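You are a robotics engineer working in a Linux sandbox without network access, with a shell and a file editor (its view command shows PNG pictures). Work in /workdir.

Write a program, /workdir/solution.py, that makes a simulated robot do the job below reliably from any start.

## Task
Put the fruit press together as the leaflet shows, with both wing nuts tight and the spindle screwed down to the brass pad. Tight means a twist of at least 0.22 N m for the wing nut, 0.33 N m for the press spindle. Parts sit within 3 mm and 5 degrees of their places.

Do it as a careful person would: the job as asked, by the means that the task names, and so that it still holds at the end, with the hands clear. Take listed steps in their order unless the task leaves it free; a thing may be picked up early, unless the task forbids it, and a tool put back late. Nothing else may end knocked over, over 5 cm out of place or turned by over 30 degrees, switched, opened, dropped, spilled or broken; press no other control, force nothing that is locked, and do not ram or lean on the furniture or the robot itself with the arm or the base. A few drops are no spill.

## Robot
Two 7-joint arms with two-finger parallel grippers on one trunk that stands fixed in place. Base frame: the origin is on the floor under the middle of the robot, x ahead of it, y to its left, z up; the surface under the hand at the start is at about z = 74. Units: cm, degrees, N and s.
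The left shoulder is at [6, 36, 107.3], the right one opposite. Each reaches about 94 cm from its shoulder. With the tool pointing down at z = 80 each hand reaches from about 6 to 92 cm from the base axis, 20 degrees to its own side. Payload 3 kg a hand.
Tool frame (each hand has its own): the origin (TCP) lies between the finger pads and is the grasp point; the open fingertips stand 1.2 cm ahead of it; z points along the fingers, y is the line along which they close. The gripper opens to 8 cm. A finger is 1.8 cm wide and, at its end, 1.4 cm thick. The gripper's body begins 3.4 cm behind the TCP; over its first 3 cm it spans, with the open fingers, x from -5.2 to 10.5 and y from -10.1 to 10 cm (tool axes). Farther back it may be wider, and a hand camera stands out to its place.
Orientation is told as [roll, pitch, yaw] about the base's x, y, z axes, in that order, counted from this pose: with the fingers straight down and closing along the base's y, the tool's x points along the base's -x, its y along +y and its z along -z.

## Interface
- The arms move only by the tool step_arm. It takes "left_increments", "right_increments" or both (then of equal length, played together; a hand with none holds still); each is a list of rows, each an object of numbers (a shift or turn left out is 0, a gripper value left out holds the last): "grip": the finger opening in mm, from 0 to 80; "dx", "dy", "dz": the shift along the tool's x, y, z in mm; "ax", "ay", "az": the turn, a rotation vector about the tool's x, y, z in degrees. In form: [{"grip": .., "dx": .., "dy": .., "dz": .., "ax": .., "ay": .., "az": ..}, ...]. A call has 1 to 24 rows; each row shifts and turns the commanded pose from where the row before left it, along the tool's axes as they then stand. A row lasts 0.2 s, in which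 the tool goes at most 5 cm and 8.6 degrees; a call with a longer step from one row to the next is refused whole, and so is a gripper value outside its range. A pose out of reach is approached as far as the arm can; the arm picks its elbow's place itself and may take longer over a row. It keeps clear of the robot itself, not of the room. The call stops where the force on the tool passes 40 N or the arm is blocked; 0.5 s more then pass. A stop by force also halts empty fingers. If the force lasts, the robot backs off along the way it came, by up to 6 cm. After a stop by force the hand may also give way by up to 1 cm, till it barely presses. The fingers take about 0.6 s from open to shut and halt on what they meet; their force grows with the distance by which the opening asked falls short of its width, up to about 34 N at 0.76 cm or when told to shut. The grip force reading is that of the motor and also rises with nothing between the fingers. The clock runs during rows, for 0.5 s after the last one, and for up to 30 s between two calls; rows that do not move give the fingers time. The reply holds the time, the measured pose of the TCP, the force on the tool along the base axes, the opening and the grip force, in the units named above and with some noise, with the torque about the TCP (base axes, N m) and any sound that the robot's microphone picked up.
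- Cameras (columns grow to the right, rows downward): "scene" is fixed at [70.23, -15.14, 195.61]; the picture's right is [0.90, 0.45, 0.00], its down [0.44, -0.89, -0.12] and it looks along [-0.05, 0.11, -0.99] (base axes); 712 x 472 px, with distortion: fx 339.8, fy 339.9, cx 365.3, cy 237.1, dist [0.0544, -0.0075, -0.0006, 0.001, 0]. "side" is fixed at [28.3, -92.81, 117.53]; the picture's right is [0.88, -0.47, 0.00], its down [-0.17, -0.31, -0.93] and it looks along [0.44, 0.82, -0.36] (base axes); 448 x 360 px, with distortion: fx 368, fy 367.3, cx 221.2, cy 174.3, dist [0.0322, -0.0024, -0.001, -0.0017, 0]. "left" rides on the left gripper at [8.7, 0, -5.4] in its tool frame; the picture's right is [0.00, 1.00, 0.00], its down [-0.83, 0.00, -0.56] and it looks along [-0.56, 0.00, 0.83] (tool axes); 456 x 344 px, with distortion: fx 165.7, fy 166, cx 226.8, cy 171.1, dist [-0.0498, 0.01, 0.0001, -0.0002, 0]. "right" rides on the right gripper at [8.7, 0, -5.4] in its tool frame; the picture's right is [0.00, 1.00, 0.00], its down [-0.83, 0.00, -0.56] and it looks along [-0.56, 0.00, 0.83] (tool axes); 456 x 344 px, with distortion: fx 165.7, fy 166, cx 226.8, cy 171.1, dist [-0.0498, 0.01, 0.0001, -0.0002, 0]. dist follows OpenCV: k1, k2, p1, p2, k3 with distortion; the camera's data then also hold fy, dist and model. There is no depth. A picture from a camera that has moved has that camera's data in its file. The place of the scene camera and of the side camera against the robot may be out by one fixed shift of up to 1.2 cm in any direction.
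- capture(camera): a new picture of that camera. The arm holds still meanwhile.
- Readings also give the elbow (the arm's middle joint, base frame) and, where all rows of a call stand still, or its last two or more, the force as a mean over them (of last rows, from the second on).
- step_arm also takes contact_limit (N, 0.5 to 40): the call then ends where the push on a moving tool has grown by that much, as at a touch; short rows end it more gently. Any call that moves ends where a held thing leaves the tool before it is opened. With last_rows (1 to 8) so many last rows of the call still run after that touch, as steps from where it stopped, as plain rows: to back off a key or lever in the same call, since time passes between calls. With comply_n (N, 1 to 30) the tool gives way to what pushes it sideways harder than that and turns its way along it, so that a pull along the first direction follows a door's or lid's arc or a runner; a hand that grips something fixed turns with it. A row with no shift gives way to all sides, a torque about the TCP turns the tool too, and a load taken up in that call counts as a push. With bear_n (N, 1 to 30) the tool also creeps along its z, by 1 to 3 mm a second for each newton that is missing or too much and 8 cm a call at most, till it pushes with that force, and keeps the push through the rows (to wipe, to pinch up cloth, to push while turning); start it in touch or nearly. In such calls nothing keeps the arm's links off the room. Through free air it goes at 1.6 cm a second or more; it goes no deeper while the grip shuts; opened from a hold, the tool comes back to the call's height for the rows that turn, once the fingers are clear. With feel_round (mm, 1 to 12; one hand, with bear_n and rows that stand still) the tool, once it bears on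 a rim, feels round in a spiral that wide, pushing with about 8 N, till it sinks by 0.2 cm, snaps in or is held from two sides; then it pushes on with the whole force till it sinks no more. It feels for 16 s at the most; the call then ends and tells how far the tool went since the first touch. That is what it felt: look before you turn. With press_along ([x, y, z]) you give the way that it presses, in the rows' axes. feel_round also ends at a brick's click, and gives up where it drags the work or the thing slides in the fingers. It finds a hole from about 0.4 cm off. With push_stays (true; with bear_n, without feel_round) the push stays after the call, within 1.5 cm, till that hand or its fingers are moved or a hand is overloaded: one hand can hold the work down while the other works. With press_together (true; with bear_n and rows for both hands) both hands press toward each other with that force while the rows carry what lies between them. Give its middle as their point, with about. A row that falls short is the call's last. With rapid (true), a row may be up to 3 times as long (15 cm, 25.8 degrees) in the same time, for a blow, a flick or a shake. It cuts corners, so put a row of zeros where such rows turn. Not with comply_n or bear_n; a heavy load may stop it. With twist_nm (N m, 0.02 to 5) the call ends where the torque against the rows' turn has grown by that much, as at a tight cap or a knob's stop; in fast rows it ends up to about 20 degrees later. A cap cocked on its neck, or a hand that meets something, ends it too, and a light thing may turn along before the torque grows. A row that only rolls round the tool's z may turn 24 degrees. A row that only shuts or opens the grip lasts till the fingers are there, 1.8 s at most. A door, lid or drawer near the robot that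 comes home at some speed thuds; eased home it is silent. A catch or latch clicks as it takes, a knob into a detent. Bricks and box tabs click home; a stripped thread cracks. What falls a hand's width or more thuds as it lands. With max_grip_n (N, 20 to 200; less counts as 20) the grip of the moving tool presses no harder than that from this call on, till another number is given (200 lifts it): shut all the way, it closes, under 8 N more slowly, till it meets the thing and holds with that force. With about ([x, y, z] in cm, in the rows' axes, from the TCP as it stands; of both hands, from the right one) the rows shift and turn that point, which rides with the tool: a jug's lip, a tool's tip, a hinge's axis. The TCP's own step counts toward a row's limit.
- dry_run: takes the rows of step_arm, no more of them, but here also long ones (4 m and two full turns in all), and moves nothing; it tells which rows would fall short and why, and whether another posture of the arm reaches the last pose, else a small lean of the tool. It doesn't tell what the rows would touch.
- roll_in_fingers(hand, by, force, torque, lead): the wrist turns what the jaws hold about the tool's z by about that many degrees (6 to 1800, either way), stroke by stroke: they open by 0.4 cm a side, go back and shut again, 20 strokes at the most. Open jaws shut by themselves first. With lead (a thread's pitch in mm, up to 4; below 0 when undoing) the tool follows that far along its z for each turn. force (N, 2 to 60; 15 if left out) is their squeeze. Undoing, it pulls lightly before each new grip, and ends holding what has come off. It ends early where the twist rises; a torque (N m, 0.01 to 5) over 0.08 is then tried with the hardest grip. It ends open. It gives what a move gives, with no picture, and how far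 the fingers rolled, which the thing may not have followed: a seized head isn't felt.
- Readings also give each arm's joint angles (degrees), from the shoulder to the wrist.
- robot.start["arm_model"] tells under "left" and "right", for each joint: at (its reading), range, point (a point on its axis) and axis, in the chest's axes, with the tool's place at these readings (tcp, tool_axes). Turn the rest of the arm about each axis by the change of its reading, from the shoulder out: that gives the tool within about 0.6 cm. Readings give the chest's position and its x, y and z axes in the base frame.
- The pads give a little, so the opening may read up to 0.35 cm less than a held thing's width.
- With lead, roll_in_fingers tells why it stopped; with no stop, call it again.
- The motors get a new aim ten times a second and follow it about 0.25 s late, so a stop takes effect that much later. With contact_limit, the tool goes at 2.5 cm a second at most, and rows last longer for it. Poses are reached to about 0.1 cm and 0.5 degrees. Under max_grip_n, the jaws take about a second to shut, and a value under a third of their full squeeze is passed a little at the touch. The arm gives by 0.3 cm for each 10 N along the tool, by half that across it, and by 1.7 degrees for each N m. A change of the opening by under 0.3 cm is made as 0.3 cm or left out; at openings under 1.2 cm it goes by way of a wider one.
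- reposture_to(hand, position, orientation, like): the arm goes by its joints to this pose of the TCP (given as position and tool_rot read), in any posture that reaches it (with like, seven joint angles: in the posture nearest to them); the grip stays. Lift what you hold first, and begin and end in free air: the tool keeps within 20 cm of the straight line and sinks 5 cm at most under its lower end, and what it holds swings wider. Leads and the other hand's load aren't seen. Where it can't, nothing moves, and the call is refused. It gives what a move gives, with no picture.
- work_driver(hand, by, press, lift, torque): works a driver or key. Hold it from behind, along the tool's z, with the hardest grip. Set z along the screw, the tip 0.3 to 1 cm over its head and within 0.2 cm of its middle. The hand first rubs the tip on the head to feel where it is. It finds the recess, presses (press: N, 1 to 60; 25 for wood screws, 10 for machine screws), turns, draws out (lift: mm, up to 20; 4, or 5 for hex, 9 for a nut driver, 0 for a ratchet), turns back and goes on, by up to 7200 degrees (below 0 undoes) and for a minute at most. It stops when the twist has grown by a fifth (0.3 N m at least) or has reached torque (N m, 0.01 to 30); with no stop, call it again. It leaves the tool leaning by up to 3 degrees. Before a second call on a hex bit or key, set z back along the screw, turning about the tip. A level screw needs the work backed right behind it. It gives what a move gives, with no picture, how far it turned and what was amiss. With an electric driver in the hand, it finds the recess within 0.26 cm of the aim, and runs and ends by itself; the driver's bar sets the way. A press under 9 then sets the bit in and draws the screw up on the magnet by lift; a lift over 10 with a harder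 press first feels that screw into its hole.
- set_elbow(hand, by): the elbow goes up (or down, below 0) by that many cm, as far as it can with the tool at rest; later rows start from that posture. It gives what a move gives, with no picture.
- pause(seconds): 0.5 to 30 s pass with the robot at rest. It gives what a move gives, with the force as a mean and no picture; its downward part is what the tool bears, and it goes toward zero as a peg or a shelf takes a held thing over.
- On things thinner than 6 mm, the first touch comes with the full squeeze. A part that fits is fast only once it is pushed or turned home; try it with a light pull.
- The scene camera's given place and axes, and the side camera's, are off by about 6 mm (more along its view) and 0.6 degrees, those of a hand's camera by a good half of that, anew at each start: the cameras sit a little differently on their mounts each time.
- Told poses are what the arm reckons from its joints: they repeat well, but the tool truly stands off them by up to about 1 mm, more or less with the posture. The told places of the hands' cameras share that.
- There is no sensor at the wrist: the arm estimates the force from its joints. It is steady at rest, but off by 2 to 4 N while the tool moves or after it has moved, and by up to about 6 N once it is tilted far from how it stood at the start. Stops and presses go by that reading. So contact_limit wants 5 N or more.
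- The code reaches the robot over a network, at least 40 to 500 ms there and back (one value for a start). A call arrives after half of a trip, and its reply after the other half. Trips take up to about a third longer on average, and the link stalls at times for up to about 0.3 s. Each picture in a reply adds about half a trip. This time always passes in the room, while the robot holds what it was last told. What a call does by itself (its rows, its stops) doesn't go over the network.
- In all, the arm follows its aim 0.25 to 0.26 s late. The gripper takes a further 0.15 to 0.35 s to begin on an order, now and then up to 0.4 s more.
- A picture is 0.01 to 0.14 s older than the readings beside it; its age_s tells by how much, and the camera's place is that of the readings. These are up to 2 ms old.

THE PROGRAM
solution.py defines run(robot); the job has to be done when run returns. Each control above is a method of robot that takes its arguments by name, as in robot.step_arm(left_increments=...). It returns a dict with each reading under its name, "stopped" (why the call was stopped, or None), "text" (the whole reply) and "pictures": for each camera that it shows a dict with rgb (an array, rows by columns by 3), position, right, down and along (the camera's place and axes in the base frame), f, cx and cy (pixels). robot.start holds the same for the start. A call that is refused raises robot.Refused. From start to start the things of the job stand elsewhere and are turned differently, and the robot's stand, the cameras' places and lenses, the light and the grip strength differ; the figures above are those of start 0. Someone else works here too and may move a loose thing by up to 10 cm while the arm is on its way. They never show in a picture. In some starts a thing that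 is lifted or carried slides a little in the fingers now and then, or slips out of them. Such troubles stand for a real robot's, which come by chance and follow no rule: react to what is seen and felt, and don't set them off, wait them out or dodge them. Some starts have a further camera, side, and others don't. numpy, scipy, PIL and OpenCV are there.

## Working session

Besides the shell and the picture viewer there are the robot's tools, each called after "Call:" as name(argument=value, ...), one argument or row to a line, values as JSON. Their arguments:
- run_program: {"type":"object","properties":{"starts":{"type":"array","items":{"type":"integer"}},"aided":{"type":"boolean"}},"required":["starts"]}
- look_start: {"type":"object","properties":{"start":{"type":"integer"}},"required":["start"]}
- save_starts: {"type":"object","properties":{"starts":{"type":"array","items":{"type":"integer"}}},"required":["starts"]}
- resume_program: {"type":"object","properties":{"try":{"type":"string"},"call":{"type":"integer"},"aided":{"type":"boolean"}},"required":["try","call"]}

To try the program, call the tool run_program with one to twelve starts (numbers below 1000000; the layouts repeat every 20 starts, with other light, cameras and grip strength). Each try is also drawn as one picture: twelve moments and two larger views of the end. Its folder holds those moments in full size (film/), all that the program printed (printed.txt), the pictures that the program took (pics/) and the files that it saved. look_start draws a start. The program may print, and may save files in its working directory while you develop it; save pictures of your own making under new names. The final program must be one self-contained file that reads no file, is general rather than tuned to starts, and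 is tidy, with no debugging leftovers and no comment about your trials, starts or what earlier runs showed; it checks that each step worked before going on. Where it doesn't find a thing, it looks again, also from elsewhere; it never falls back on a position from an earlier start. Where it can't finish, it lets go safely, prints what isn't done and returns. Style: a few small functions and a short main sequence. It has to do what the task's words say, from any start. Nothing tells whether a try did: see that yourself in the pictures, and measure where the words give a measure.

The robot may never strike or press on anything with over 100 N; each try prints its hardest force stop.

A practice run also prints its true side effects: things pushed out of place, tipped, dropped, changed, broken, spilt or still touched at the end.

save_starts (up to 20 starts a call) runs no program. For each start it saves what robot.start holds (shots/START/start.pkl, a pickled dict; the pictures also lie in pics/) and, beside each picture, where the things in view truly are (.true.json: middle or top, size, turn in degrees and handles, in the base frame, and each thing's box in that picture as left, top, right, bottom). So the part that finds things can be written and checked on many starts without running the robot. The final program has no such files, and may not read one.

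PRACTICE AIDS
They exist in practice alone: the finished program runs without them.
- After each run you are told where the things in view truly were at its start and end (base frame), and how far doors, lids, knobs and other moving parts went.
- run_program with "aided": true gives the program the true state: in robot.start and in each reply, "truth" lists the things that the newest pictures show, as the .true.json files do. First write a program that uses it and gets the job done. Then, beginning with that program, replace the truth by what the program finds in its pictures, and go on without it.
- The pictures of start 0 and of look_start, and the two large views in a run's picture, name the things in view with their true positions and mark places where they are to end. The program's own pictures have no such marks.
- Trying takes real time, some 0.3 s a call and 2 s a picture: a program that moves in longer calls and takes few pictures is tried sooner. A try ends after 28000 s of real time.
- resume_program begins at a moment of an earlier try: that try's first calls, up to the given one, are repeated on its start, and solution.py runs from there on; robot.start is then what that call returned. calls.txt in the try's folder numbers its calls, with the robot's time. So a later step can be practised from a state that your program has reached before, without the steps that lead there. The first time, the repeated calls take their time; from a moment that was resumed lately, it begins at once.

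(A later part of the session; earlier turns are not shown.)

```bash
cd /workdir; cat src/a_*.py src/b_view.py
```

```text
import collections
import contextlib
import copy
import functools
import heapq
import itertools

import cv2
import numpy as np
from scipy.ndimage import map_coordinates
from scipy.spatial import ConvexHull, cKDTree
from scipy.spatial.transform import Rotation


# ---------------------------------------------------------------- poses (cm, degrees)

def frame(at=(0, 0, 0), yaw=0.0, pitch=0.0, roll=0.0):
    pose = np.eye(4)
    pose[:3, :3] = Rotation.from_euler("xyz", [roll, pitch, yaw], degrees=True).as_matrix()
    pose[:3, 3] = at
    return pose


def shift(x=0.0, y=0.0, z=0.0):
    pose = np.eye(4)
    pose[:3, 3] = x, y, z
    return pose


def nudge(six):
    """The pose that a shift and a rotation vector describe."""
    pose = shift(*six[:3])
    pose[:3, :3] = cv2.Rodrigues(np.radians(np.array(six[3:6], float)))[0]
    return pose


def up(pose, height):
    return shift(z=height) @ pose


def offset(a, b):
    """Shift and rotation vector from pose a to pose b, in the axes of a."""
    step = inv(a) @ b
    return np.r_[step[:3, 3], Rotation.from_matrix(step[:3, :3]).as_rotvec(degrees=True)]


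def carry(pose, points):
    return np.asarray(points, float) @ pose[:3, :3].T + pose[:3, 3]


def heading(pose):
    return np.degrees(np.arctan2(pose[1, 0] - pose[0, 1], pose[0, 0] + pose[1, 1]))


def lean(pose):
    return np.degrees(np.arccos(np.clip(pose[2, 2], -1, 1)))


def level(pose):
    return frame(pose[:3, 3], heading(pose))


def unrolled(pose):
    """A lying thing's pose, rolled about its z until its y is level."""
    return pose @ frame(yaw=np.degrees(np.arctan2(pose[2, 1], pose[2, 0])))


def apart(a, b):
    return norm(a[:3, 3] - b[:3, 3])


def wrap(angle, period=360.0):
    return (angle + period / 2) % period - period / 2


def polar(radius, angle, z=0.0):
    return np.array([radius * np.cos(np.radians(angle)), radius * np.sin(np.radians(angle)), z])


inv, norm = np.linalg.inv, np.linalg.norm
DOWN = np.diag([-1.0, 1.0, -1.0, 1.0])


def tool(at, yaw=0.0, pitch=0.0):
    """A hand that points down; a positive pitch raises its camera."""
    return frame(at, yaw, pitch) @ DOWN


# ---------------------------------------------------------------- solids

def line(a, b, gap=0.3):
    """Points and directions along a straight edge, clear of its ends."""
    length = norm(np.subtract(b, a))
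    trim = min(0.25, 0.3 * length) / length
    along = np.linspace(trim, 1 - trim, max(3, int(length / gap)))[:, None]
    return np.hstack([a + along * np.subtract(b, a), np.subtract(b, a) / length + 0 * along])


def circle(radius, at=(0, 0, 0), gap=0.3):
    angle = np.linspace(0, 2 * np.pi, max(20, int(2 * np.pi * radius / gap)), endpoint=False)
    c, s = np.cos(angle), np.sin(angle)
    return np.c_[at + radius * np.c_[c, s, 0 * c], -s, c, 0 * c]


def rectangle(x, y, pose):
    corners = carry(pose, np.array([(-1, -1, 0), (1, -1, 0), (1, 1, 0), (-1, 1, 0)]) * [x / 2, y / 2, 0])
    return np.vstack([line(corners[k - 1], corners[k]) for k in range(4)])


def slab(start, way, half):
    """Where rays enter and leave the layers between -half and half."""
    way = np.where(abs(way) < 1e-9, 1e-9, way)
    a, b = (-half - start) / way, (half - start) / way
    return np.minimum(a, b), np.maximum(a, b)


def outside(excess):
    return norm(np.maximum(excess, 0), axis=1) + np.minimum(excess.max(1), 0)


class Box:
    def __init__(self, x, y, z, pose=np.eye(4)):
        spans = np.sort(np.array([s if np.ndim(s) else (-s / 2, s / 2) for s in (x, y, z)], float))
        self.pose = pose @ shift(*spans.mean(1))
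        self.back = inv(self.pose)
        self.half = np.diff(spans)[:, 0] / 2

    def skin(self):
        axes = [np.linspace(-h, h, 2 + int(2 * h / 0.9)) for h in self.half]
        grid = np.stack(np.meshgrid(*axes), -1).reshape(-1, 3)
        return grid[(abs(grid) > self.half - 1e-6).any(1)]

    def distance(self, points):
        return outside(abs(points) - self.half)

    def hides(self, points, eye, grow):
        enter, leave = slab(points, eye - points, self.half + grow)
        return np.maximum(enter.max(1), 0) < np.minimum(leave.min(1), 1)

    def outline(self, eye):
        edges = [np.zeros((0, 6))]
        for k, a, b in itertools.product(range(3), (-1, 1), (-1, 1)):
            i, j = (k + 1) % 3, (k + 2) % 3
            if (a * eye[i] > self.half[i]) != (b * eye[j] > self.half[j]):
                ends = np.tile(self.half, (2, 1))
                ends[:, i], ends[:, j], ends[0, k] = a * self.half[i], b * self.half[j], -self.half[k]
                edges.append(line(*ends))
        return np.vstack(edges)


class Tube:
    def __init__(self, radius, z, bore=0.0, pose=np.eye(4)):
        self.pose = pose @ shift(z=np.mean(z))
        self.back = inv(self.pose)
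        self.radius, self.bore, self.half = radius, bore, (z[1] - z[0]) / 2

    def skin(self):
        levels = np.linspace(-self.half, self.half, 2 + int(2 * self.half / 0.9))
        return np.vstack([circle(r, (0, 0, z), 0.9)[:, :3] for z in levels for r in {self.radius, self.bore or self.radius}])

    def distance(self, points):
        r = norm(points[:, :2], axis=1)
        radial = np.maximum(r - self.radius, self.bore - r) if self.bore else r - self.radius
        return outside(np.c_[radial, abs(points[:, 2]) - self.half])

    def hides(self, points, eye, grow):
        way = eye - points
        a = (way[:, :2] ** 2).sum(1) + 1e-12
        middle = -(points[:, :2] * way[:, :2]).sum(1) / a
        miss = ((points[:, :2] + middle[:, None] * way[:, :2]) ** 2).sum(1)
        outer, inner = (np.sqrt(np.maximum(max(r, 0) ** 2 - miss, 0) / a) for r in (self.radius + grow, self.bore - grow))
        enter, leave = slab(points[:, 2], way[:, 2], self.half + grow)
        enter, leave = np.maximum(np.maximum(enter, 0), middle - outer), np.minimum(np.minimum(leave, 1), middle + outer)
        return (enter < leave) & ~((enter > middle - inner) & (leave < middle + inner))

    def outline(self, eye):
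        edges = [np.zeros((0, 6))]
        for end, (radius, side) in itertools.product((-1, 1), ((self.radius, 1), (self.bore, -1))):
            if radius:
                rim = circle(radius, (0, 0, end * self.half))
                wall_seen = side * ((eye - rim[:, :3])[:, :2] * rim[:, :2]).sum(1) > 0
                edges.append(rim[wall_seen != (end * eye[2] > self.half)])
        if norm(eye[:2]) > self.radius:
            for side in (-1, 1):
                angle = np.degrees(np.arctan2(eye[1], eye[0]) + side * np.arccos(self.radius / norm(eye[:2])))
                edges.append(line(polar(self.radius, angle, -self.half), polar(self.radius, angle, self.half)))
        return np.vstack(edges)


class Shape:
    """Solids, and the rims of the dark holes in their upper faces."""

    def __init__(self, solids, holes=(), drawn=None):
        self.solids, self.drawn = solids, solids[:drawn]
        self.holes = np.vstack([np.zeros((0, 6)), *holes])
        self.skin = np.vstack([carry(s.pose, s.skin()) for s in solids])
        self.low, self.high = self.skin.min(0), self.skin.max(0)
        self.middle = (self.low + self.high) / 2

    def distance(self, points):
        return np.min([s.distance(carry(s.back, points)) for s in self.solids], axis=0)

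    def hides(self, points, eye, grow):
        return np.any([s.hides(carry(s.back, points), carry(s.back, eye), grow) for s in self.solids], axis=0)

    def edges(self, eye):
        """The edges seen from an eye: rows of point, direction and a flag for the rim of a hole."""
        facing = eye[2] - self.holes[:, 2] > 0.15 * norm(eye - self.holes[:, :3], axis=1)
        rows = [np.c_[self.holes, np.ones(len(self.holes))][facing]]
        for solid in self.drawn:
            edge = solid.outline(carry(solid.back, eye))
            rows.append(np.c_[carry(solid.pose, edge[:, :3]), edge[:, 3:] @ solid.pose[:3, :3].T, np.zeros(len(edge))])
        rows = np.vstack(rows)
        return rows[~self.hides(rows[:, :3], eye, -0.02)]


class Backdrop(Shape):
    """A thing that also blots out the edges in front of it, being of the same colour."""

    def hides(self, points, eye, grow):
        return super().hides(3 * points - 2 * eye, eye, grow)


def joined(parts):
    """One shape from several (shape, pose) pairs."""
    solids, holes = [], []
    for shape, pose in parts:
        holes.append(np.c_[carry(pose, shape.holes[:, :3]), shape.holes[:, 3:] @ pose[:3, :3].T])
        for solid in map(copy.copy, shape.drawn):
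            solid.pose, solid.back = pose @ solid.pose, inv(pose @ solid.pose)
            solids.append(solid)
    return Shape(solids, holes)


# ---------------------------------------------------------------- the parts, each with its origin under its middle

TABLE = 74.0
ROD, FLOOR, SHOULDER, ROD_TOP = 9.2, 3.0, 15.2, 17.8
RODS = [shift(x=side * ROD) for side in (1, -1)]
SOCKETS = [frame(polar(6.0, angle, 0.4), angle - 90) for angle in range(15, 360, 30)]
SLOTS = [shift(4.6 * (k - 2.5), row, 0.6) for row in (3, -3) for k in range(6)]
ACROSS = frame(roll=90)

PAN = Shape([Tube(11.97, (2.5, 4.38), 11.5)]
            + [Tube(0.7, (FLOOR + 3, SHOULDER), pose=rod) for rod in RODS]
            + [Tube(0.4, (SHOULDER, ROD_TOP), pose=rod) for rod in RODS]
            + [Tube(0.7, (FLOOR, FLOOR + 3), pose=rod) for rod in RODS] + [Tube(11.5, (2.4, FLOOR))], drawn=5)
RIM, POSTS = Shape(PAN.solids[:1]), Shape(PAN.solids[1:5])
TIPS = Shape([Tube(0.76, (SHOULDER - 0.11, SHOULDER - 0.1), pose=rod) for rod in RODS] + PAN.solids[3:5], drawn=2)
RING = Shape([Tube(7.24, (0, 2.0), 5.08)] + [Tube(1.4, (0, 0.8), 0.8, rod) for rod in RODS],
             [rectangle(2.48, 1.08, socket @ shift(z=1.6)) for socket in SOCKETS])
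RACK = Shape([Box(27.85, 9.93, (0, 2.6))], [rectangle(2.65, 1.25, slot @ shift(z=2.0)) for slot in SLOTS])
STAVE = Shape([Box(2.32, 0.98, (0, 9.96))])
HOOP = Shape([Tube(7.14, (0, 1.43), 5.05)])
RAM = Shape([Tube(4.81, (0, 1.78)), Tube(1.9, (1.8, 10.8))], [circle(1.24, (0, 0, 10.8), 0.2)])
PAD = Shape([Tube(1.18, (0, 1.52))])
BAR = Shape([Box(22.0, 3.2, (0, 1.6))],
            [circle(0.7, (0, 0, 1.6), 0.15)] + [circle(0.47, (side * ROD, 0, 1.6)) for side in (1, -1)])
NUT = Shape([Tube(0.88, (0, 1.2))] + [Tube(0.63, (-0.17, 0.17), pose=shift(side * 1.44, 0, 1.39) @ ACROSS) for side in (1, -1)],
            [circle(0.41, (0, 0, 1.2))])
BLOCK = Shape([Box(6.0, 6.0, (0, 3.6))], [circle(0.8, (0, 0, 3.6), 0.15)])
SPINDLE = Shape([Tube(0.72, (-4.93, 4.93), pose=shift(z=7.55) @ ACROSS), Tube(1.19, (6.5, 8.57)), Tube(0.66, (0.6, 6.5)),
                 Tube(0.5, (0, 0.6))])
LYING = frame((7.52, 0, 0.59), pitch=-84.8)
LEAFLET = Shape([Box((0, 1), 42, (0, 33), frame(pitch=28)), Box((0, 16), 42, (0, 0.5))])

PALM = Shape([Box(4.4, 20.4, (-7, -3.4)), Box(6.4, 20.4, (-11.5, -7)), Box((-5.2, -2), 3.2, (-8.6, -4.2)),
              Box((7.8, 11.3), 2.8, (-8.2, -4.2)), Box((2, 8), 1.2, (-9.5, -6.5)), Tube(4.5, (-22, -11.5)),
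              Box((-2, 7), (-9, 0), (-16, -11.5)), Tube(5.5, (-29, -22))])


@functools.lru_cache
def fingers(opening):
    layers = ((1.8, 0, 1.4, -0.7, 1.2), (2.1, 0.6, 2.2, -1.9, -0.7), (2.1, 0.6, 2.7, -3.5, -1.9))
    return Shape([Box(width, (side * (opening / 2 + inner), side * (opening / 2 + outer)), (back, front))
                  for side in (1, -1) for width, inner, outer, back, front in layers])


# ---------------------------------------------------------------- pictures

MOUNT = np.array([[0, -0.8273, -0.5618, 8.65], [1, 0, 0, 0], [0, -0.5618, 0.8273, -5.35], [0, 0, 0, 1.0]])


class View:
    """One picture, with the camera that took it."""

    def __init__(self, picture, arm=None):
        self.arm, self.told = arm, np.eye(4)
        self.raw = picture, arm and (arm.pose.copy(), arm.opening, arm.side)  # dev
        axes = np.array([picture[key] for key in ("right", "down", "along")], float).T
        self.told[:3, :3], self.told[:3, 3] = Rotation.from_matrix(axes).as_matrix(), picture["position"]
        self.focal = np.array([picture["f"], picture.get("fy", picture["f"])])
        self.centre = np.array([picture["cx"], picture["cy"]])
        self.dist = np.array(picture.get("dist", np.zeros(5)), float)
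        self.rgb = np.asarray(picture["rgb"], np.float32)
        self.soft = cv2.GaussianBlur(self.rgb, (0, 0), 0.5)
        self.light = cv2.GaussianBlur((self.rgb / 255) ** 2.2, (0, 0), 0.5)
        self.hand = arm.pose.copy() if arm else None
        self.jaws = fingers(arm.opening) if arm else None

    @property
    def camera(self):
        return self.told @ self.arm.skew if self.arm else self.told

    def pixels(self, points, camera=None):
        seen = carry(inv(self.camera if camera is None else camera), points)
        x, y = (seen[:, :2] / np.maximum(seen[:, 2:], 0.5)).T
        r, (k1, k2, p1, p2, k3) = np.minimum(x * x + y * y, 4.0), self.dist
        gain = 1 + r * (k1 + r * (k2 + r * k3))
        bent = np.c_[x * gain + 2 * p1 * x * y + p2 * (r + 2 * x * x), y * gain + p1 * (r + 2 * y * y) + 2 * p2 * x * y]
        return bent * self.focal + self.centre

    def shows(self, points, others=()):
        """Which points lie in the picture, behind neither the hand nor the other (shape, pose) pairs."""
        eye, pixels = self.camera[:3, 3], self.pixels(points)
        shown = ((pixels > 4) & (pixels < np.array(self.rgb.shape[1::-1]) - 5)).all(1)
        shown &= carry(inv(self.camera), points)[:, 2] > 1
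        if self.arm:
            way = carry(inv(self.hand), points) - carry(inv(self.hand), eye)
            shown &= way[:, 2] > -0.36 * way[:, 0]
            others = [*others, (self.jaws, self.hand)]
        for shape, pose in others:
            shown &= ~shape.hides(carry(inv(pose), points), carry(inv(pose), eye), 0.15)
        return shown

    def profiles(self, image, pixels, normals, steps):
        side = np.c_[-normals[:, 1], normals[:, 0]]
        spots = (pixels[:, None, None] + steps[:, None, None] * normals[:, None, None]
                 + np.array([-0.8, 0, 0.8])[:, None] * side[:, None, None])
        return np.stack([map_coordinates(image[..., k], [spots[..., 1], spots[..., 0]], order=1, mode="nearest").mean(2)
                         for k in range(3)], -1)

    def snap(self, pixels, normals, dark, reach):
        """How far along its normal each point's nearest clear edge lies, and how strong it is."""
        steps = np.arange(-reach - 1.25, reach + 1.3, 0.25)
        profile = self.profiles(self.soft, pixels, normals, steps)
        change = profile[:, 6:] - profile[:, :-6]
        bright = (profile[:, 6:] + profile[:, :-6]).mean(2) / 2
        slope = np.where(dark[:, None], change.sum(2) / np.sqrt(3), norm(change, axis=2)) * np.sqrt(100 / (bright + 20))
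        peak = (slope[:, 1:-1] >= slope[:, :-2]) & (slope[:, 1:-1] >= slope[:, 2:])
        score = np.where(peak, slope[:, 1:-1] * np.exp(-0.5 * (steps[4:-4] / reach) ** 2), 0)
        found = steps[4:-4][score.argmax(1)]
        steps = np.arange(-1.75, 1.8, 0.25)
        profile = self.profiles(self.light, pixels + found[:, None] * normals, normals, steps)
        slope = (np.diff(profile, axis=1) * (profile[:, -4] - profile[:, 3])[:, None]).sum(2)
        slope = np.maximum(slope - 0.3 * slope.max(1, keepdims=True), 0) + 1e-12
        return found + slope @ (steps[1:] - 0.125) / slope.sum(1), score.max(1)

    def match(self, shape, pose, reach, others):
        """The shape's visible edge points, their normals in the picture, and where and how clearly they show."""
        edges = shape.edges(carry(inv(pose), self.camera[:3, 3]))
        edges = edges[self.shows(carry(pose, edges[:, :3]), others)]
        pixels = self.pixels(carry(pose, edges[:, :3]))
        along = self.pixels(carry(pose, edges[:, :3] + 0.01 * edges[:, 3:6])) - pixels
        normals = np.c_[-along[:, 1], along[:, 0]] / norm(along, axis=1)[:, None]
        found, strength = self.snap(pixels, normals, edges[:, 6] > 0, reach)
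        weight = np.clip((strength - 6) / 20, 0, 1) * np.where(edges[:, 6] > 0, 1.5, 1.0)
        return edges[:, :3], normals, pixels + found[:, None] * normals, weight


def solve(misfit, weight, start, spread, tolerance):
    """Robust Gauss-Newton steps, with the unknowns drawn toward zero within their spread."""
    x, free = start.copy(), np.flatnonzero(spread)
    error = misfit(x)
    slope = np.stack([(misfit(x + 1e-3 * np.eye(len(x))[k]) - error) / 1e-3 for k in free], 1)
    for widen in (3, 2, 1, 1, 1):
        now = error + slope @ (x - start)[free]
        trust = weight / (1 + (now / (tolerance * widen)) ** 2) / (2.5 * tolerance) ** 2
        stiffness = slope.T * trust @ slope + np.diag(spread[free] ** -2.0)
        x[free] -= np.linalg.solve(stiffness, slope.T @ (trust * now) + x[free] / spread[free] ** 2)
    return x


STANDING = (1.5, 1.5, 0.04, 0, 0, 10)
SKEW = (0.4, 0.4, 0.4, 0.5, 0.5, 0.5)


def fit(shape, guess, views, spread=STANDING, reach=5, others=(), calibrate=False, pivot=None):
    """The pose at which the shape's edges meet those in the views, and the share of them that does.
    The spread counts in the axes of the pivot. With calibrate, the camera's error on its mount is found as well."""
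    arm, x = views[0].arm, np.zeros(12)
    pivot = guess if pivot is None else pivot
    rest = inv(pivot) @ guess
    spread = np.r_[spread, np.multiply(SKEW, calibrate)].astype(float)
    if calibrate:
        x[6:] = offset(np.eye(4), arm.skew)
    for radius in [*np.geomspace(reach, 1.5, 2 + int(reach / 1.3)), 1.5]:
        matches = [view.match(shape, pivot @ nudge(x) @ rest, radius, others) for view in views]
        weight = np.concatenate([match[3] for match in matches])
        if (weight > 0).sum() < 8:
            return guess, 0.0

        def misfit(x):
            pose, skew = pivot @ nudge(x) @ rest, nudge(x[6:])
            return np.concatenate([((view.pixels(carry(pose, points), view.told @ skew if calibrate else None) - found) * normals).sum(1)
                                   for view, (points, normals, found, _) in zip(views, matches)])

        x = solve(misfit, weight, x, spread, max(0.25, radius / 5))
        if calibrate:
            arm.skew = nudge(x[6:])
    return pivot @ nudge(x) @ rest, np.mean((abs(misfit(x)) < 0.8) & (weight > 0.1))


def best(results):
    """Of several poses with their scores, the best."""
    return max(results, key=lambda result: result[1], default=(None, 0))


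def outdoes(shape, pose, rival, view, others):
    """Whether a picture bears out a pose far better than a rival, at those edges where the two differ."""
    def share(pose, rival):
        points, normals, found, weight = view.match(shape, pose, 1.5, others)
        pixels = view.pixels(carry(pose, points))
        own = abs(((view.pixels(carry(rival, points)) - pixels) * normals).sum(1)) > 1.3
        shown = (abs(((found - pixels) * normals).sum(1)) < 0.8) & (weight > 0.1)
        return (shown[own].sum() + 1) / (own.sum() + 2)

    return share(pose, rival) > share(rival, pose) + 0.5
```

```bash
cd /workdir; cat src/b_wplan.py src/b_xcloud.py src/c_arm.py
```

```text
# ---------------------------------------------------------------- finding things by their colours

CELL = 1 / 3


def ramp(value, low, high):
    return np.clip((value - low) / (high - low), 0, 1)


def table_colour(view):
    grid = np.mgrid[25:105:1.5, -65:65:1.5, TABLE:TABLE + 1].reshape(3, -1).T
    u, v = view.pixels(grid[view.shows(grid)]).astype(int).T
    colours = np.vstack([view.soft[v, u], view.soft[-8, ::40]])
    grey = colours[(np.ptp(colours, axis=1) < 0.2 * colours.max(1)) & (colours.max(1) > 90)]
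    return np.median(grey if len(grey) else colours, axis=0)


def tones(rgb, table):
    """How much each cell looks like each of the materials."""
    r, g, b = np.moveaxis(np.log((rgb + 8) / (table + 8)), -1, 0).astype(np.float32)
    red, brass = ramp(r - 2 * g + b, 0.2, 0.45), ramp(g - b - 1.6 * (r - g), 0.1, 0.28)
    wood = ramp(g - b, 0.05, 0.12) * ramp(r - g, 0.03, 0.08) * (1 - red) * (1 - brass)
    tinted = np.maximum(np.maximum(red, brass), wood)
    around = cv2.medianBlur(np.clip(160 + 100 * g, 0, 255).astype(np.uint8), 19) / np.float32(100) - 1.6
    odd = ramp(abs(g - around), 0.05, 0.25)
    return dict(red=red, brass=brass, wood=wood, oak=wood * ramp(r - b, 0.3, 0.4), tinted=tinted, steel=odd * (1 - tinted),
                pale=np.maximum(wood * ramp(r, -0.2, 0), ramp(r, 0.1, 0.25) * ramp(r - b, 0.03, 0.1) * (1 - red)),
                hole=ramp(cv2.morphologyEx(g, cv2.MORPH_BLACKHAT, cv2.getStructuringElement(cv2.MORPH_ELLIPSE, (5, 5))), 0.05, 0.5),
                dark=ramp(-r, 0.35, 0.65) * (1 - ramp(r - g, 0.12, 0.25)),
                bare=(1 - odd) * (1 - tinted) * (1 - ramp(abs(g + 0.05), 0.25, 0.45)) * (1 - ramp(g - r, 0.05, 0.12)))


class Plan:
    """What several views show of a stretch of the table, as seen from straight above at any height."""

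    def __init__(self, views, middle, half):
        self.views, self.tables, self.layers = views, [table_colour(view) for view in views], {}
        self.corner = np.subtract(middle[:2], half)
        self.count = (2 * np.broadcast_to(half, 2)).astype(int)
        self.cells = np.moveaxis(np.indices(3 * self.count), 0, -1) * CELL + self.corner

    def layer(self, z):
        if z not in self.layers:
            grid = np.mgrid[:self.count[0], :self.count[1], :1].reshape(3, -1).T + np.r_[self.corner + CELL, TABLE + z]
            sums, total = {}, 1e-6
            for view, table in zip(self.views, self.tables):
                way = view.camera[:3, 3] - grid
                weight = view.shows(grid) * np.maximum(way[:, 2], 0) ** 2 / norm(way, axis=1) ** 4 * 1e3
                maps = np.c_[view.pixels(grid), weight].reshape(*self.count, 3).astype(np.float32)
                maps[..., 2] = cv2.erode(maps[..., 2], np.ones((2, 2)))
                u, v, weight = cv2.split(cv2.resize(maps, None, fx=3, fy=3))
                for name, tone in tones(cv2.remap(view.soft, u, v, cv2.INTER_LINEAR, borderMode=cv2.BORDER_REPLICATE), table).items():
                    sums[name] = sums.get(name, 0) + weight * tone
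                total = total + weight
            self.layers[z] = {name: value / total for name, value in sums.items()}
        return self.layers[z]

    def score(self, marks, yaw):
        total = 0
        for tone, z, weight, points in marks:
            cells = np.round(carry(frame(yaw=yaw), points[:, :3])[:, :2] / CELL).astype(int)
            size = abs(cells).max()
            kernel = np.zeros((2 * size + 1,) * 2, np.float32)
            np.add.at(kernel, tuple((cells + size).T), weight / len(cells))
            total = total + cv2.filter2D(self.layer(z)[tone], -1, kernel, borderType=cv2.BORDER_CONSTANT)
        return total

    def peaks(self, marks, yaws, handicap, count):
        """The places on the table where the marks fit best, given a handicap for each cell, and their scores."""
        scores = np.array([self.score(marks, yaw) for yaw in yaws]) - handicap
        for _ in range(count):
            k, i, j = np.unravel_index(scores.argmax(), scores.shape)
            yield frame((*self.cells[i, j], TABLE), yaws[k]), scores[k, i, j]
            scores[:, norm(self.cells - self.cells[i, j], axis=2) < 6] = -9


def rounds(*radii, at=(0, 0, 0)):
    return np.vstack([circle(radius, at, 0.7) for radius in radii])


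def frames(*sizes):
    return np.vstack([rectangle(x, y, np.eye(4)) for x, y in sizes])


EYES = np.vstack([rounds(1.1, at=rod[:3, 3]) for rod in RODS])
FIGURES = {5.5: (2.9, (16, 4, -12)), 14.1: (7.5, (15.6, 5.5, -5, -15.2)), 22.4: (11.9, (15.6, 5.5, -5, -15.2))}
MARKS = {
    "leaflet": [("tinted", z, weight, np.vstack([rounds(*radii, at=(x, y, 0)) for y in row]))
                for z, (x, row) in FIGURES.items() for weight, radii in ((0.5, (0.5, 1.2)), (-0.5, (5,)))],
    "pan": [("red", 3.6, 1, rounds(9.3, 10.3, 11.3)), ("red", 3.6, -1, rounds(13.2))],
    "ring": [("dark", 1.6, 0.7, rounds(5.6, 6.7)), ("dark", 0.8, 0.3, EYES), ("dark", 1.6, -1, rounds(2, 3.5, 11.8))],
    "rack": [("wood", 2.6, 1, frames((26.5, 8.6), (24, 2))), ("wood", 2.6, -0.6, frames((31, 12.5)))],
    "hoop": [("red", 1.6, 1, rounds(5.7, 6.5)), ("red", 1.6, -1, rounds(2, 4, 8.2))],
    "ram": [("wood", 1.6, 0.8, rounds(2.5, 4.2)), ("wood", 10.8, 0.2, rounds(1.5)), ("wood", 1.6, -0.8, rounds(6, 7)),
            ("dark", 3.6, -0.3, rounds(0.3))],
    "pad": [("brass", 1.6, 1, rounds(0.3, 0.7)), ("tinted", 0.8, -1, rounds(2.2, 2.8))],
    "bar": [("red", 1.6, 1, frames((21, 2.2))), ("red", 1.6, -1, frames((24, 5.4)))],
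    "block": [("pale", 3.6, 0.7, frames((4.8, 4.8), (3.4, 3.4))), ("pale", 3.6, -0.4, rounds(0.3)), ("bare", 1.6, 0.3, frames((9, 9))),
              ("pale", 3.6, -0.3, frames((7.6, 7.6))), ("bare", 3.6, -0.4, rounds(0.3))],
    "spindle": [("dark", 8, 0.75, frames((0.6, 8.6))), ("dark", 8, 0.25, rounds(0.7)), ("dark", 8, -1, frames((4.4, 12)))],
    "nut": [("steel", 1.2, 0.3, rounds(0.7)), ("steel", 1.6, 0.2, line((-2, 0, 0), (2, 0, 0))), ("hole", 1.2, 0.4, rounds(0.1)),
            ("hole", 1.2, -0.4, rounds(0.8)), ("bare", 1.2, 0.3, rounds(2.7, 3.3)), ("tinted", 1.2, -1, rounds(0.7, 1.6)),
            ("steel", 1.2, -0.6, rounds(2.7, 3.3)), ("dark", 1.2, -0.6, rounds(2.7))],
}
LYING_MARKS = [("dark", 1.6, 0.7, frames((0.6, 8.6))), ("steel", 0.8, 0.3, line((2, 0, 0), (7, 0, 0))),
               ("dark", 1.6, -0.7, frames((4.4, 12))), ("steel", 0.8, -0.3, line((-3, 0, 0), (-7, 0, 0)))]


# ---------------------------------------------------------------- finding a thing that lies anyhow

CUBE, CUBES = 0.4, (90, 90, 56)


class Cloud:
    """How much each small cube over a stretch of the table looks like a thing of that shape and tone.
    What the other things hide counts neither way, and what those of a like colour explain counts little."""

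    def __init__(self, views, shape, tone, others, alike, middle):
        self.corner, self.shape, self.random = np.r_[middle[:2] - 18, TABLE - 1.4], shape, np.random.default_rng(0)
        cubes = np.indices(CUBES).reshape(3, -1).T * CUBE + self.corner
        votes = np.array([map_coordinates(tones(view.soft, table_colour(view))[tone], view.pixels(cubes).T[::-1], order=0)
                          for view in views])
        likely = (votes.sum(0) > 1.3) & (cubes[:, 2] > TABLE)
        self.cubes, total, count = cubes[likely], 0, 0
        for view, vote in zip(views, votes[:, likely]):
            eye, shown = view.camera[:3, 3], view.shows(self.cubes, others)
            behind = eye + (self.cubes - eye) * (eye[2] - TABLE) / np.maximum(eye[2] - self.cubes[:, 2:], 0.1)
            total, count = total + shown * (vote * np.where(view.shows(behind, alike), 2, 1.15) - 1), count + shown
        self.values = np.where(count > 0, total / np.maximum(count, len(views) / 2), -0.5)
        self.volume = np.full(CUBES, -1.0)
        self.volume[likely.reshape(CUBES)] = self.values
        points = self.random.uniform(shape.low - 1.5, shape.high + 1.5, (20000, 3))
        depth = shape.distance(points)
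        self.core, self.shell = points[depth < -0.1][:120], points[(depth > 0.9) & (depth < 1.5)][:120]

    def scores(self, poses):
        """For each pose, how well the cloud fills the shape and leaves its surroundings free."""
        def values(points):
            cells = (poses[:, :3, :3] @ points.T + poses[:, :3, 3:] - self.corner[:, None]) / CUBE
            return map_coordinates(self.volume, cells.swapaxes(0, 1), order=1, cval=-0.3)

        return values(self.core).mean(1) - np.maximum(values(self.shell), 0).mean(1)

    def shaken(self, poses, size):
        """The poses, each turned and shifted at random about a point of the shape."""
        steps, pivots = np.tile(np.eye(4), (len(poses), 1, 1)), self.random.choice(self.core, len(poses))
        steps[:, :3, :3] = Rotation.from_rotvec(self.random.normal(0, 0.25 * size, (len(poses), 3))).as_matrix()
        steps[:, :3, 3] = pivots - (steps[:, :3, :3] @ pivots[..., None])[..., 0] + self.random.normal(0, 0.5 * size, pivots.shape)
        return poses @ steps

    def candidates(self, steepest, count=10):
        """Poses that fit the cloud well, differ from each other and lean by no more than that angle."""
        def rated(poses):
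            return np.where(poses[:, 2, 2] >= np.cos(np.radians(steepest)), self.scores(poses), -np.inf)

        if not len(self.values) or self.values.max() < 0.2:
            return []
        weights, poses = np.maximum(self.values, 0) ** 2, np.tile(np.eye(4), (8000, 1, 1))
        poses[:, :3, :3] = Rotation.from_quat(self.random.normal(size=(len(poses), 4))).as_matrix()
        poses[:, :3, 3] = (self.random.choice(self.cubes, len(poses), p=weights / weights.sum())
                           - (poses[:, :3, :3] @ self.random.choice(self.core, len(poses))[..., None])[..., 0])
        poses = poses[np.argsort(-rated(poses))[:200]]
        scores = rated(poses)
        for size in np.geomspace(1.5, 0.15, 150):
            tried = self.shaken(poses, size)
            new = rated(tried)
            poses, scores = np.where((new > scores)[:, None, None], tried, poses), np.maximum(new, scores)
        found = []
        for pose in poses[np.argsort(-scores)]:
            if all(self.shape.distance(carry(inv(other) @ pose, self.shape.skin)).max() > 0.35 for other in found):
                found.append(pose)
            if len(found) == count:
                break
        return found


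# ---------------------------------------------------------------- the arms

class Setback(Exception):
    """A step did not go as planned."""


class NoWay(Setback):
    """An arm cannot take a thing from where it is to where it should go."""


class Arm:
    def __init__(self, robot, side):
        self.robot, self.side, self.skew = robot, side, np.eye(4)
        self.sign = 1 if side == "left" else -1
        self.shoulder = np.add(robot.start["chest position"], (6, 36 * self.sign, 0))
        self.read(robot.start)
        self.aim, self.settled = self.pose.copy(), 1
        self.load, self.held, self.knocked, self.busy, self.calibrated = None, None, False, True, False

    def read(self, reply):
        self.reply = reply
        roll, pitch, yaw = reply[self.side + "_tool_rot"]
        self.pose = frame(reply[self.side + "_position"], yaw, pitch, roll) @ DOWN
        self.opening = reply[self.side + "_opening"]
        self.force = np.array(reply[self.side + "_ft_force"], float)
        self.torque = np.array(reply[self.side + "_torque"], float)

    def order(self, control, **arguments):
        try:
            self.read(control(**arguments))
        except self.robot.Refused as refusal:
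            raise Setback(f"the {self.side} arm refused a move ({refusal})")

    def send(self, rows, **options):
        """Plays rows and keeps track of the commanded pose. Tells why they stopped, or None."""
        for first in range(0, len(rows), 24):
            batch, before = rows[first:first + 24], self.pose
            self.order(self.robot.step_arm, **{self.side + "_increments": batch}, **options)
            for row in batch:
                six = np.array([row.get(key, 0.0) for key in ("dx", "dy", "dz", "ax", "ay", "az")])
                self.aim = self.aim @ nudge(six / [10, 10, 10, 1, 1, 1])
            miss = offset(self.aim, self.pose)
            if self.reply["stopped"] or norm(miss[:3]) > 1.5 or norm(miss[3:]) > 5:
                self.aim, self.settled = self.pose.copy(), 1
            if self.reply["stopped"]: show(self, "  STOP")  # dev
            if self.load and self.opening < 0.3:
                thing, self.load = self.load, None
                thing.lose((before + self.pose)[:2, 3] / 2)
                raise Setback(f"the {thing.name} has slipped out of the fingers")
            if self.reply["stopped"]:
                return self.reply["stopped"]
        return None

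    def rows(self, poses):
        rows, last = [], self.aim
        for pose in poses:
            six = offset(last, pose) * [10, 10, 10, 1, 1, 1]
            rows.append(dict(zip(("dx", "dy", "dz", "ax", "ay", "az"), map(float, six))))
            last = pose
        return rows

    def azimuth(self, pose):
        way = pose[:3, 3] - self.shoulder
        return np.degrees(np.arctan2(way[1], way[0]))

    def angles(self, pose):
        """The hand's tilt about the base's x and y, and its yaw in the turn that the wrist can take."""
        yaw = self.azimuth(pose) - 45 * self.sign + self.twist(pose)
        return np.r_[offset(np.eye(4), pose @ DOWN @ frame(yaw=-yaw))[3:5], yaw]

    def stretch(self, pose):
        """How far the wrist has to be from the shoulder, less what the arm can span."""
        way = carry(inv(pose), self.shoulder) + (0, 0, 20.7)
        return np.hypot(norm(way[:2]) - 8.8, way[2]) - 71.9

    def twist(self, pose):
        """How far the wrist is turned from the middle of its range."""
        return wrap(heading(pose @ DOWN) - self.azimuth(pose) + 45 * self.sign)

    def within_reach(self, pose, spare=2.5):
        while self.stretch(pose) > -spare and norm(pose[:2, 3] - self.shoulder[:2]) > 30:
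            pose = shift(*polar(-0.5, self.azimuth(pose))) @ pose
        while self.stretch(pose) < -50:
            pose = up(pose, 1)
        return pose

    def reaches(self, poses):
        """Asks the robot whether the hand could pass through these poses."""
        steps = [step for a, b in zip((self.aim, *poses), poses) for step in self.path(a, b)[::-12][::-1]]
        try:
            reply = self.robot.dry_run(**{self.side + "_increments": self.rows(steps[-24:])})
        except self.robot.Refused:
            return True
        if any("would fall short" in key for key in reply): print("dry", reply["text"][:300])  # dev
        return not any("would fall short" in key for key in reply)

    def path(self, start, end, pace=4.0):
        """Poses along a straight line, eased at both ends."""
        first, last = (np.r_[pose[:3, 3], self.angles(pose)] for pose in (start, end))
        change = last - first
        if norm(offset(start, end)[3:]) < 25:
            change[5] = wrap(change[5])
        count = max(norm(change[:3]) / pace, (norm(change[3:5]) + abs(change[5])) / 8.3)
        weights = np.ones(1) if count < 0.5 else np.r_[0.5, np.ones(max(0, int(np.ceil(count)) - 1)), 0.5]
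        return [nudge([*six[:5], 0]) @ frame(yaw=six[5]) @ DOWN for six in first + np.outer(np.cumsum(weights) / weights.sum(), change)]

    def move(self, *poses, pace=4.0, grip=None, **options):
        steps = [step for a, b in zip((self.aim, *poses), poses) for step in self.path(a, b, pace)]
        rows = self.rows(steps)
        if grip is not None:
            rows[0]["grip"] = float(10 * grip)
        return self.send(rows, **options)

    def go(self, *poses, pace=4.0, grip=None):
        """A move through free air."""
        stopped = self.move(*poses, pace=pace, grip=grip)
        miss = offset(poses[-1], self.pose)
        if stopped or norm(miss[:3]) > 0.6 or norm(miss[3:]) > 2.5:
            print(self.reply["text"][:600], miss)  # dev
            raise Setback(f"the {self.side} hand did not arrive ({stopped or 'out of reach'})")
        self.settled = min(self.settled + 1, 8)
        self.aim = self.aim @ nudge(offset(self.aim, self.pose) / self.settled)

    def raise_elbow(self):
        """Undoes the elbow's slow drift to the side, which would wind the shoulder up to its end."""
        swing, lift, swivel = self.reply[self.side + "_joint angles"][:3]
        if self.load or lean(self.pose @ DOWN) > 35:
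            return
        if max(abs(swivel), abs(swing + self.sign * self.azimuth(self.pose))) > 65 and self.pose[0, 3] < 72:
            self.unwind()
        elif abs(swivel) > 20 and abs(lift) > 12:
            self.order(self.robot.set_elbow, hand=self.side, by=20)
            self.aim, self.settled = self.pose.copy(), 1
            print("  elbow", swing, lift, swivel, self.reply[self.side + "_joint angles"][:3])  # dev

    def unwind(self):
        """Rises high over everything, and goes by the joints into a posture with the elbow up."""
        before = self.reply[self.side + "_joint angles"]  # dev
        self.move(up(self.aim, max(0, TABLE + 33 - self.aim[2, 3])))
        high = self.within_reach(tool((*self.pose[:2, 3], TABLE + 33), heading(self.pose @ DOWN)))
        like = [-self.sign * self.azimuth(high), -15, 0, 135, 0, 60, np.clip(self.sign * self.twist(high) - 45, -200, 110)]
        self.order(self.robot.reposture_to, hand=self.side, position=high[:3, 3].tolist(), orientation=[0, 0, float(heading(high @ DOWN))],
                   like=list(map(float, like)))
        self.aim, self.settled = self.pose.copy(), 1
        print("  unwind", before, self.reply[self.side + "_joint angles"], six(self.pose @ DOWN), self.reply["stopped"])  # dev

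    def grip(self, opening, **options):
        self.send([{"grip": float(10 * opening)}], **options)

    def look(self):
        self.send([{}])
        return View(self.robot.capture(camera=self.side)["pictures"][self.side], self)
```

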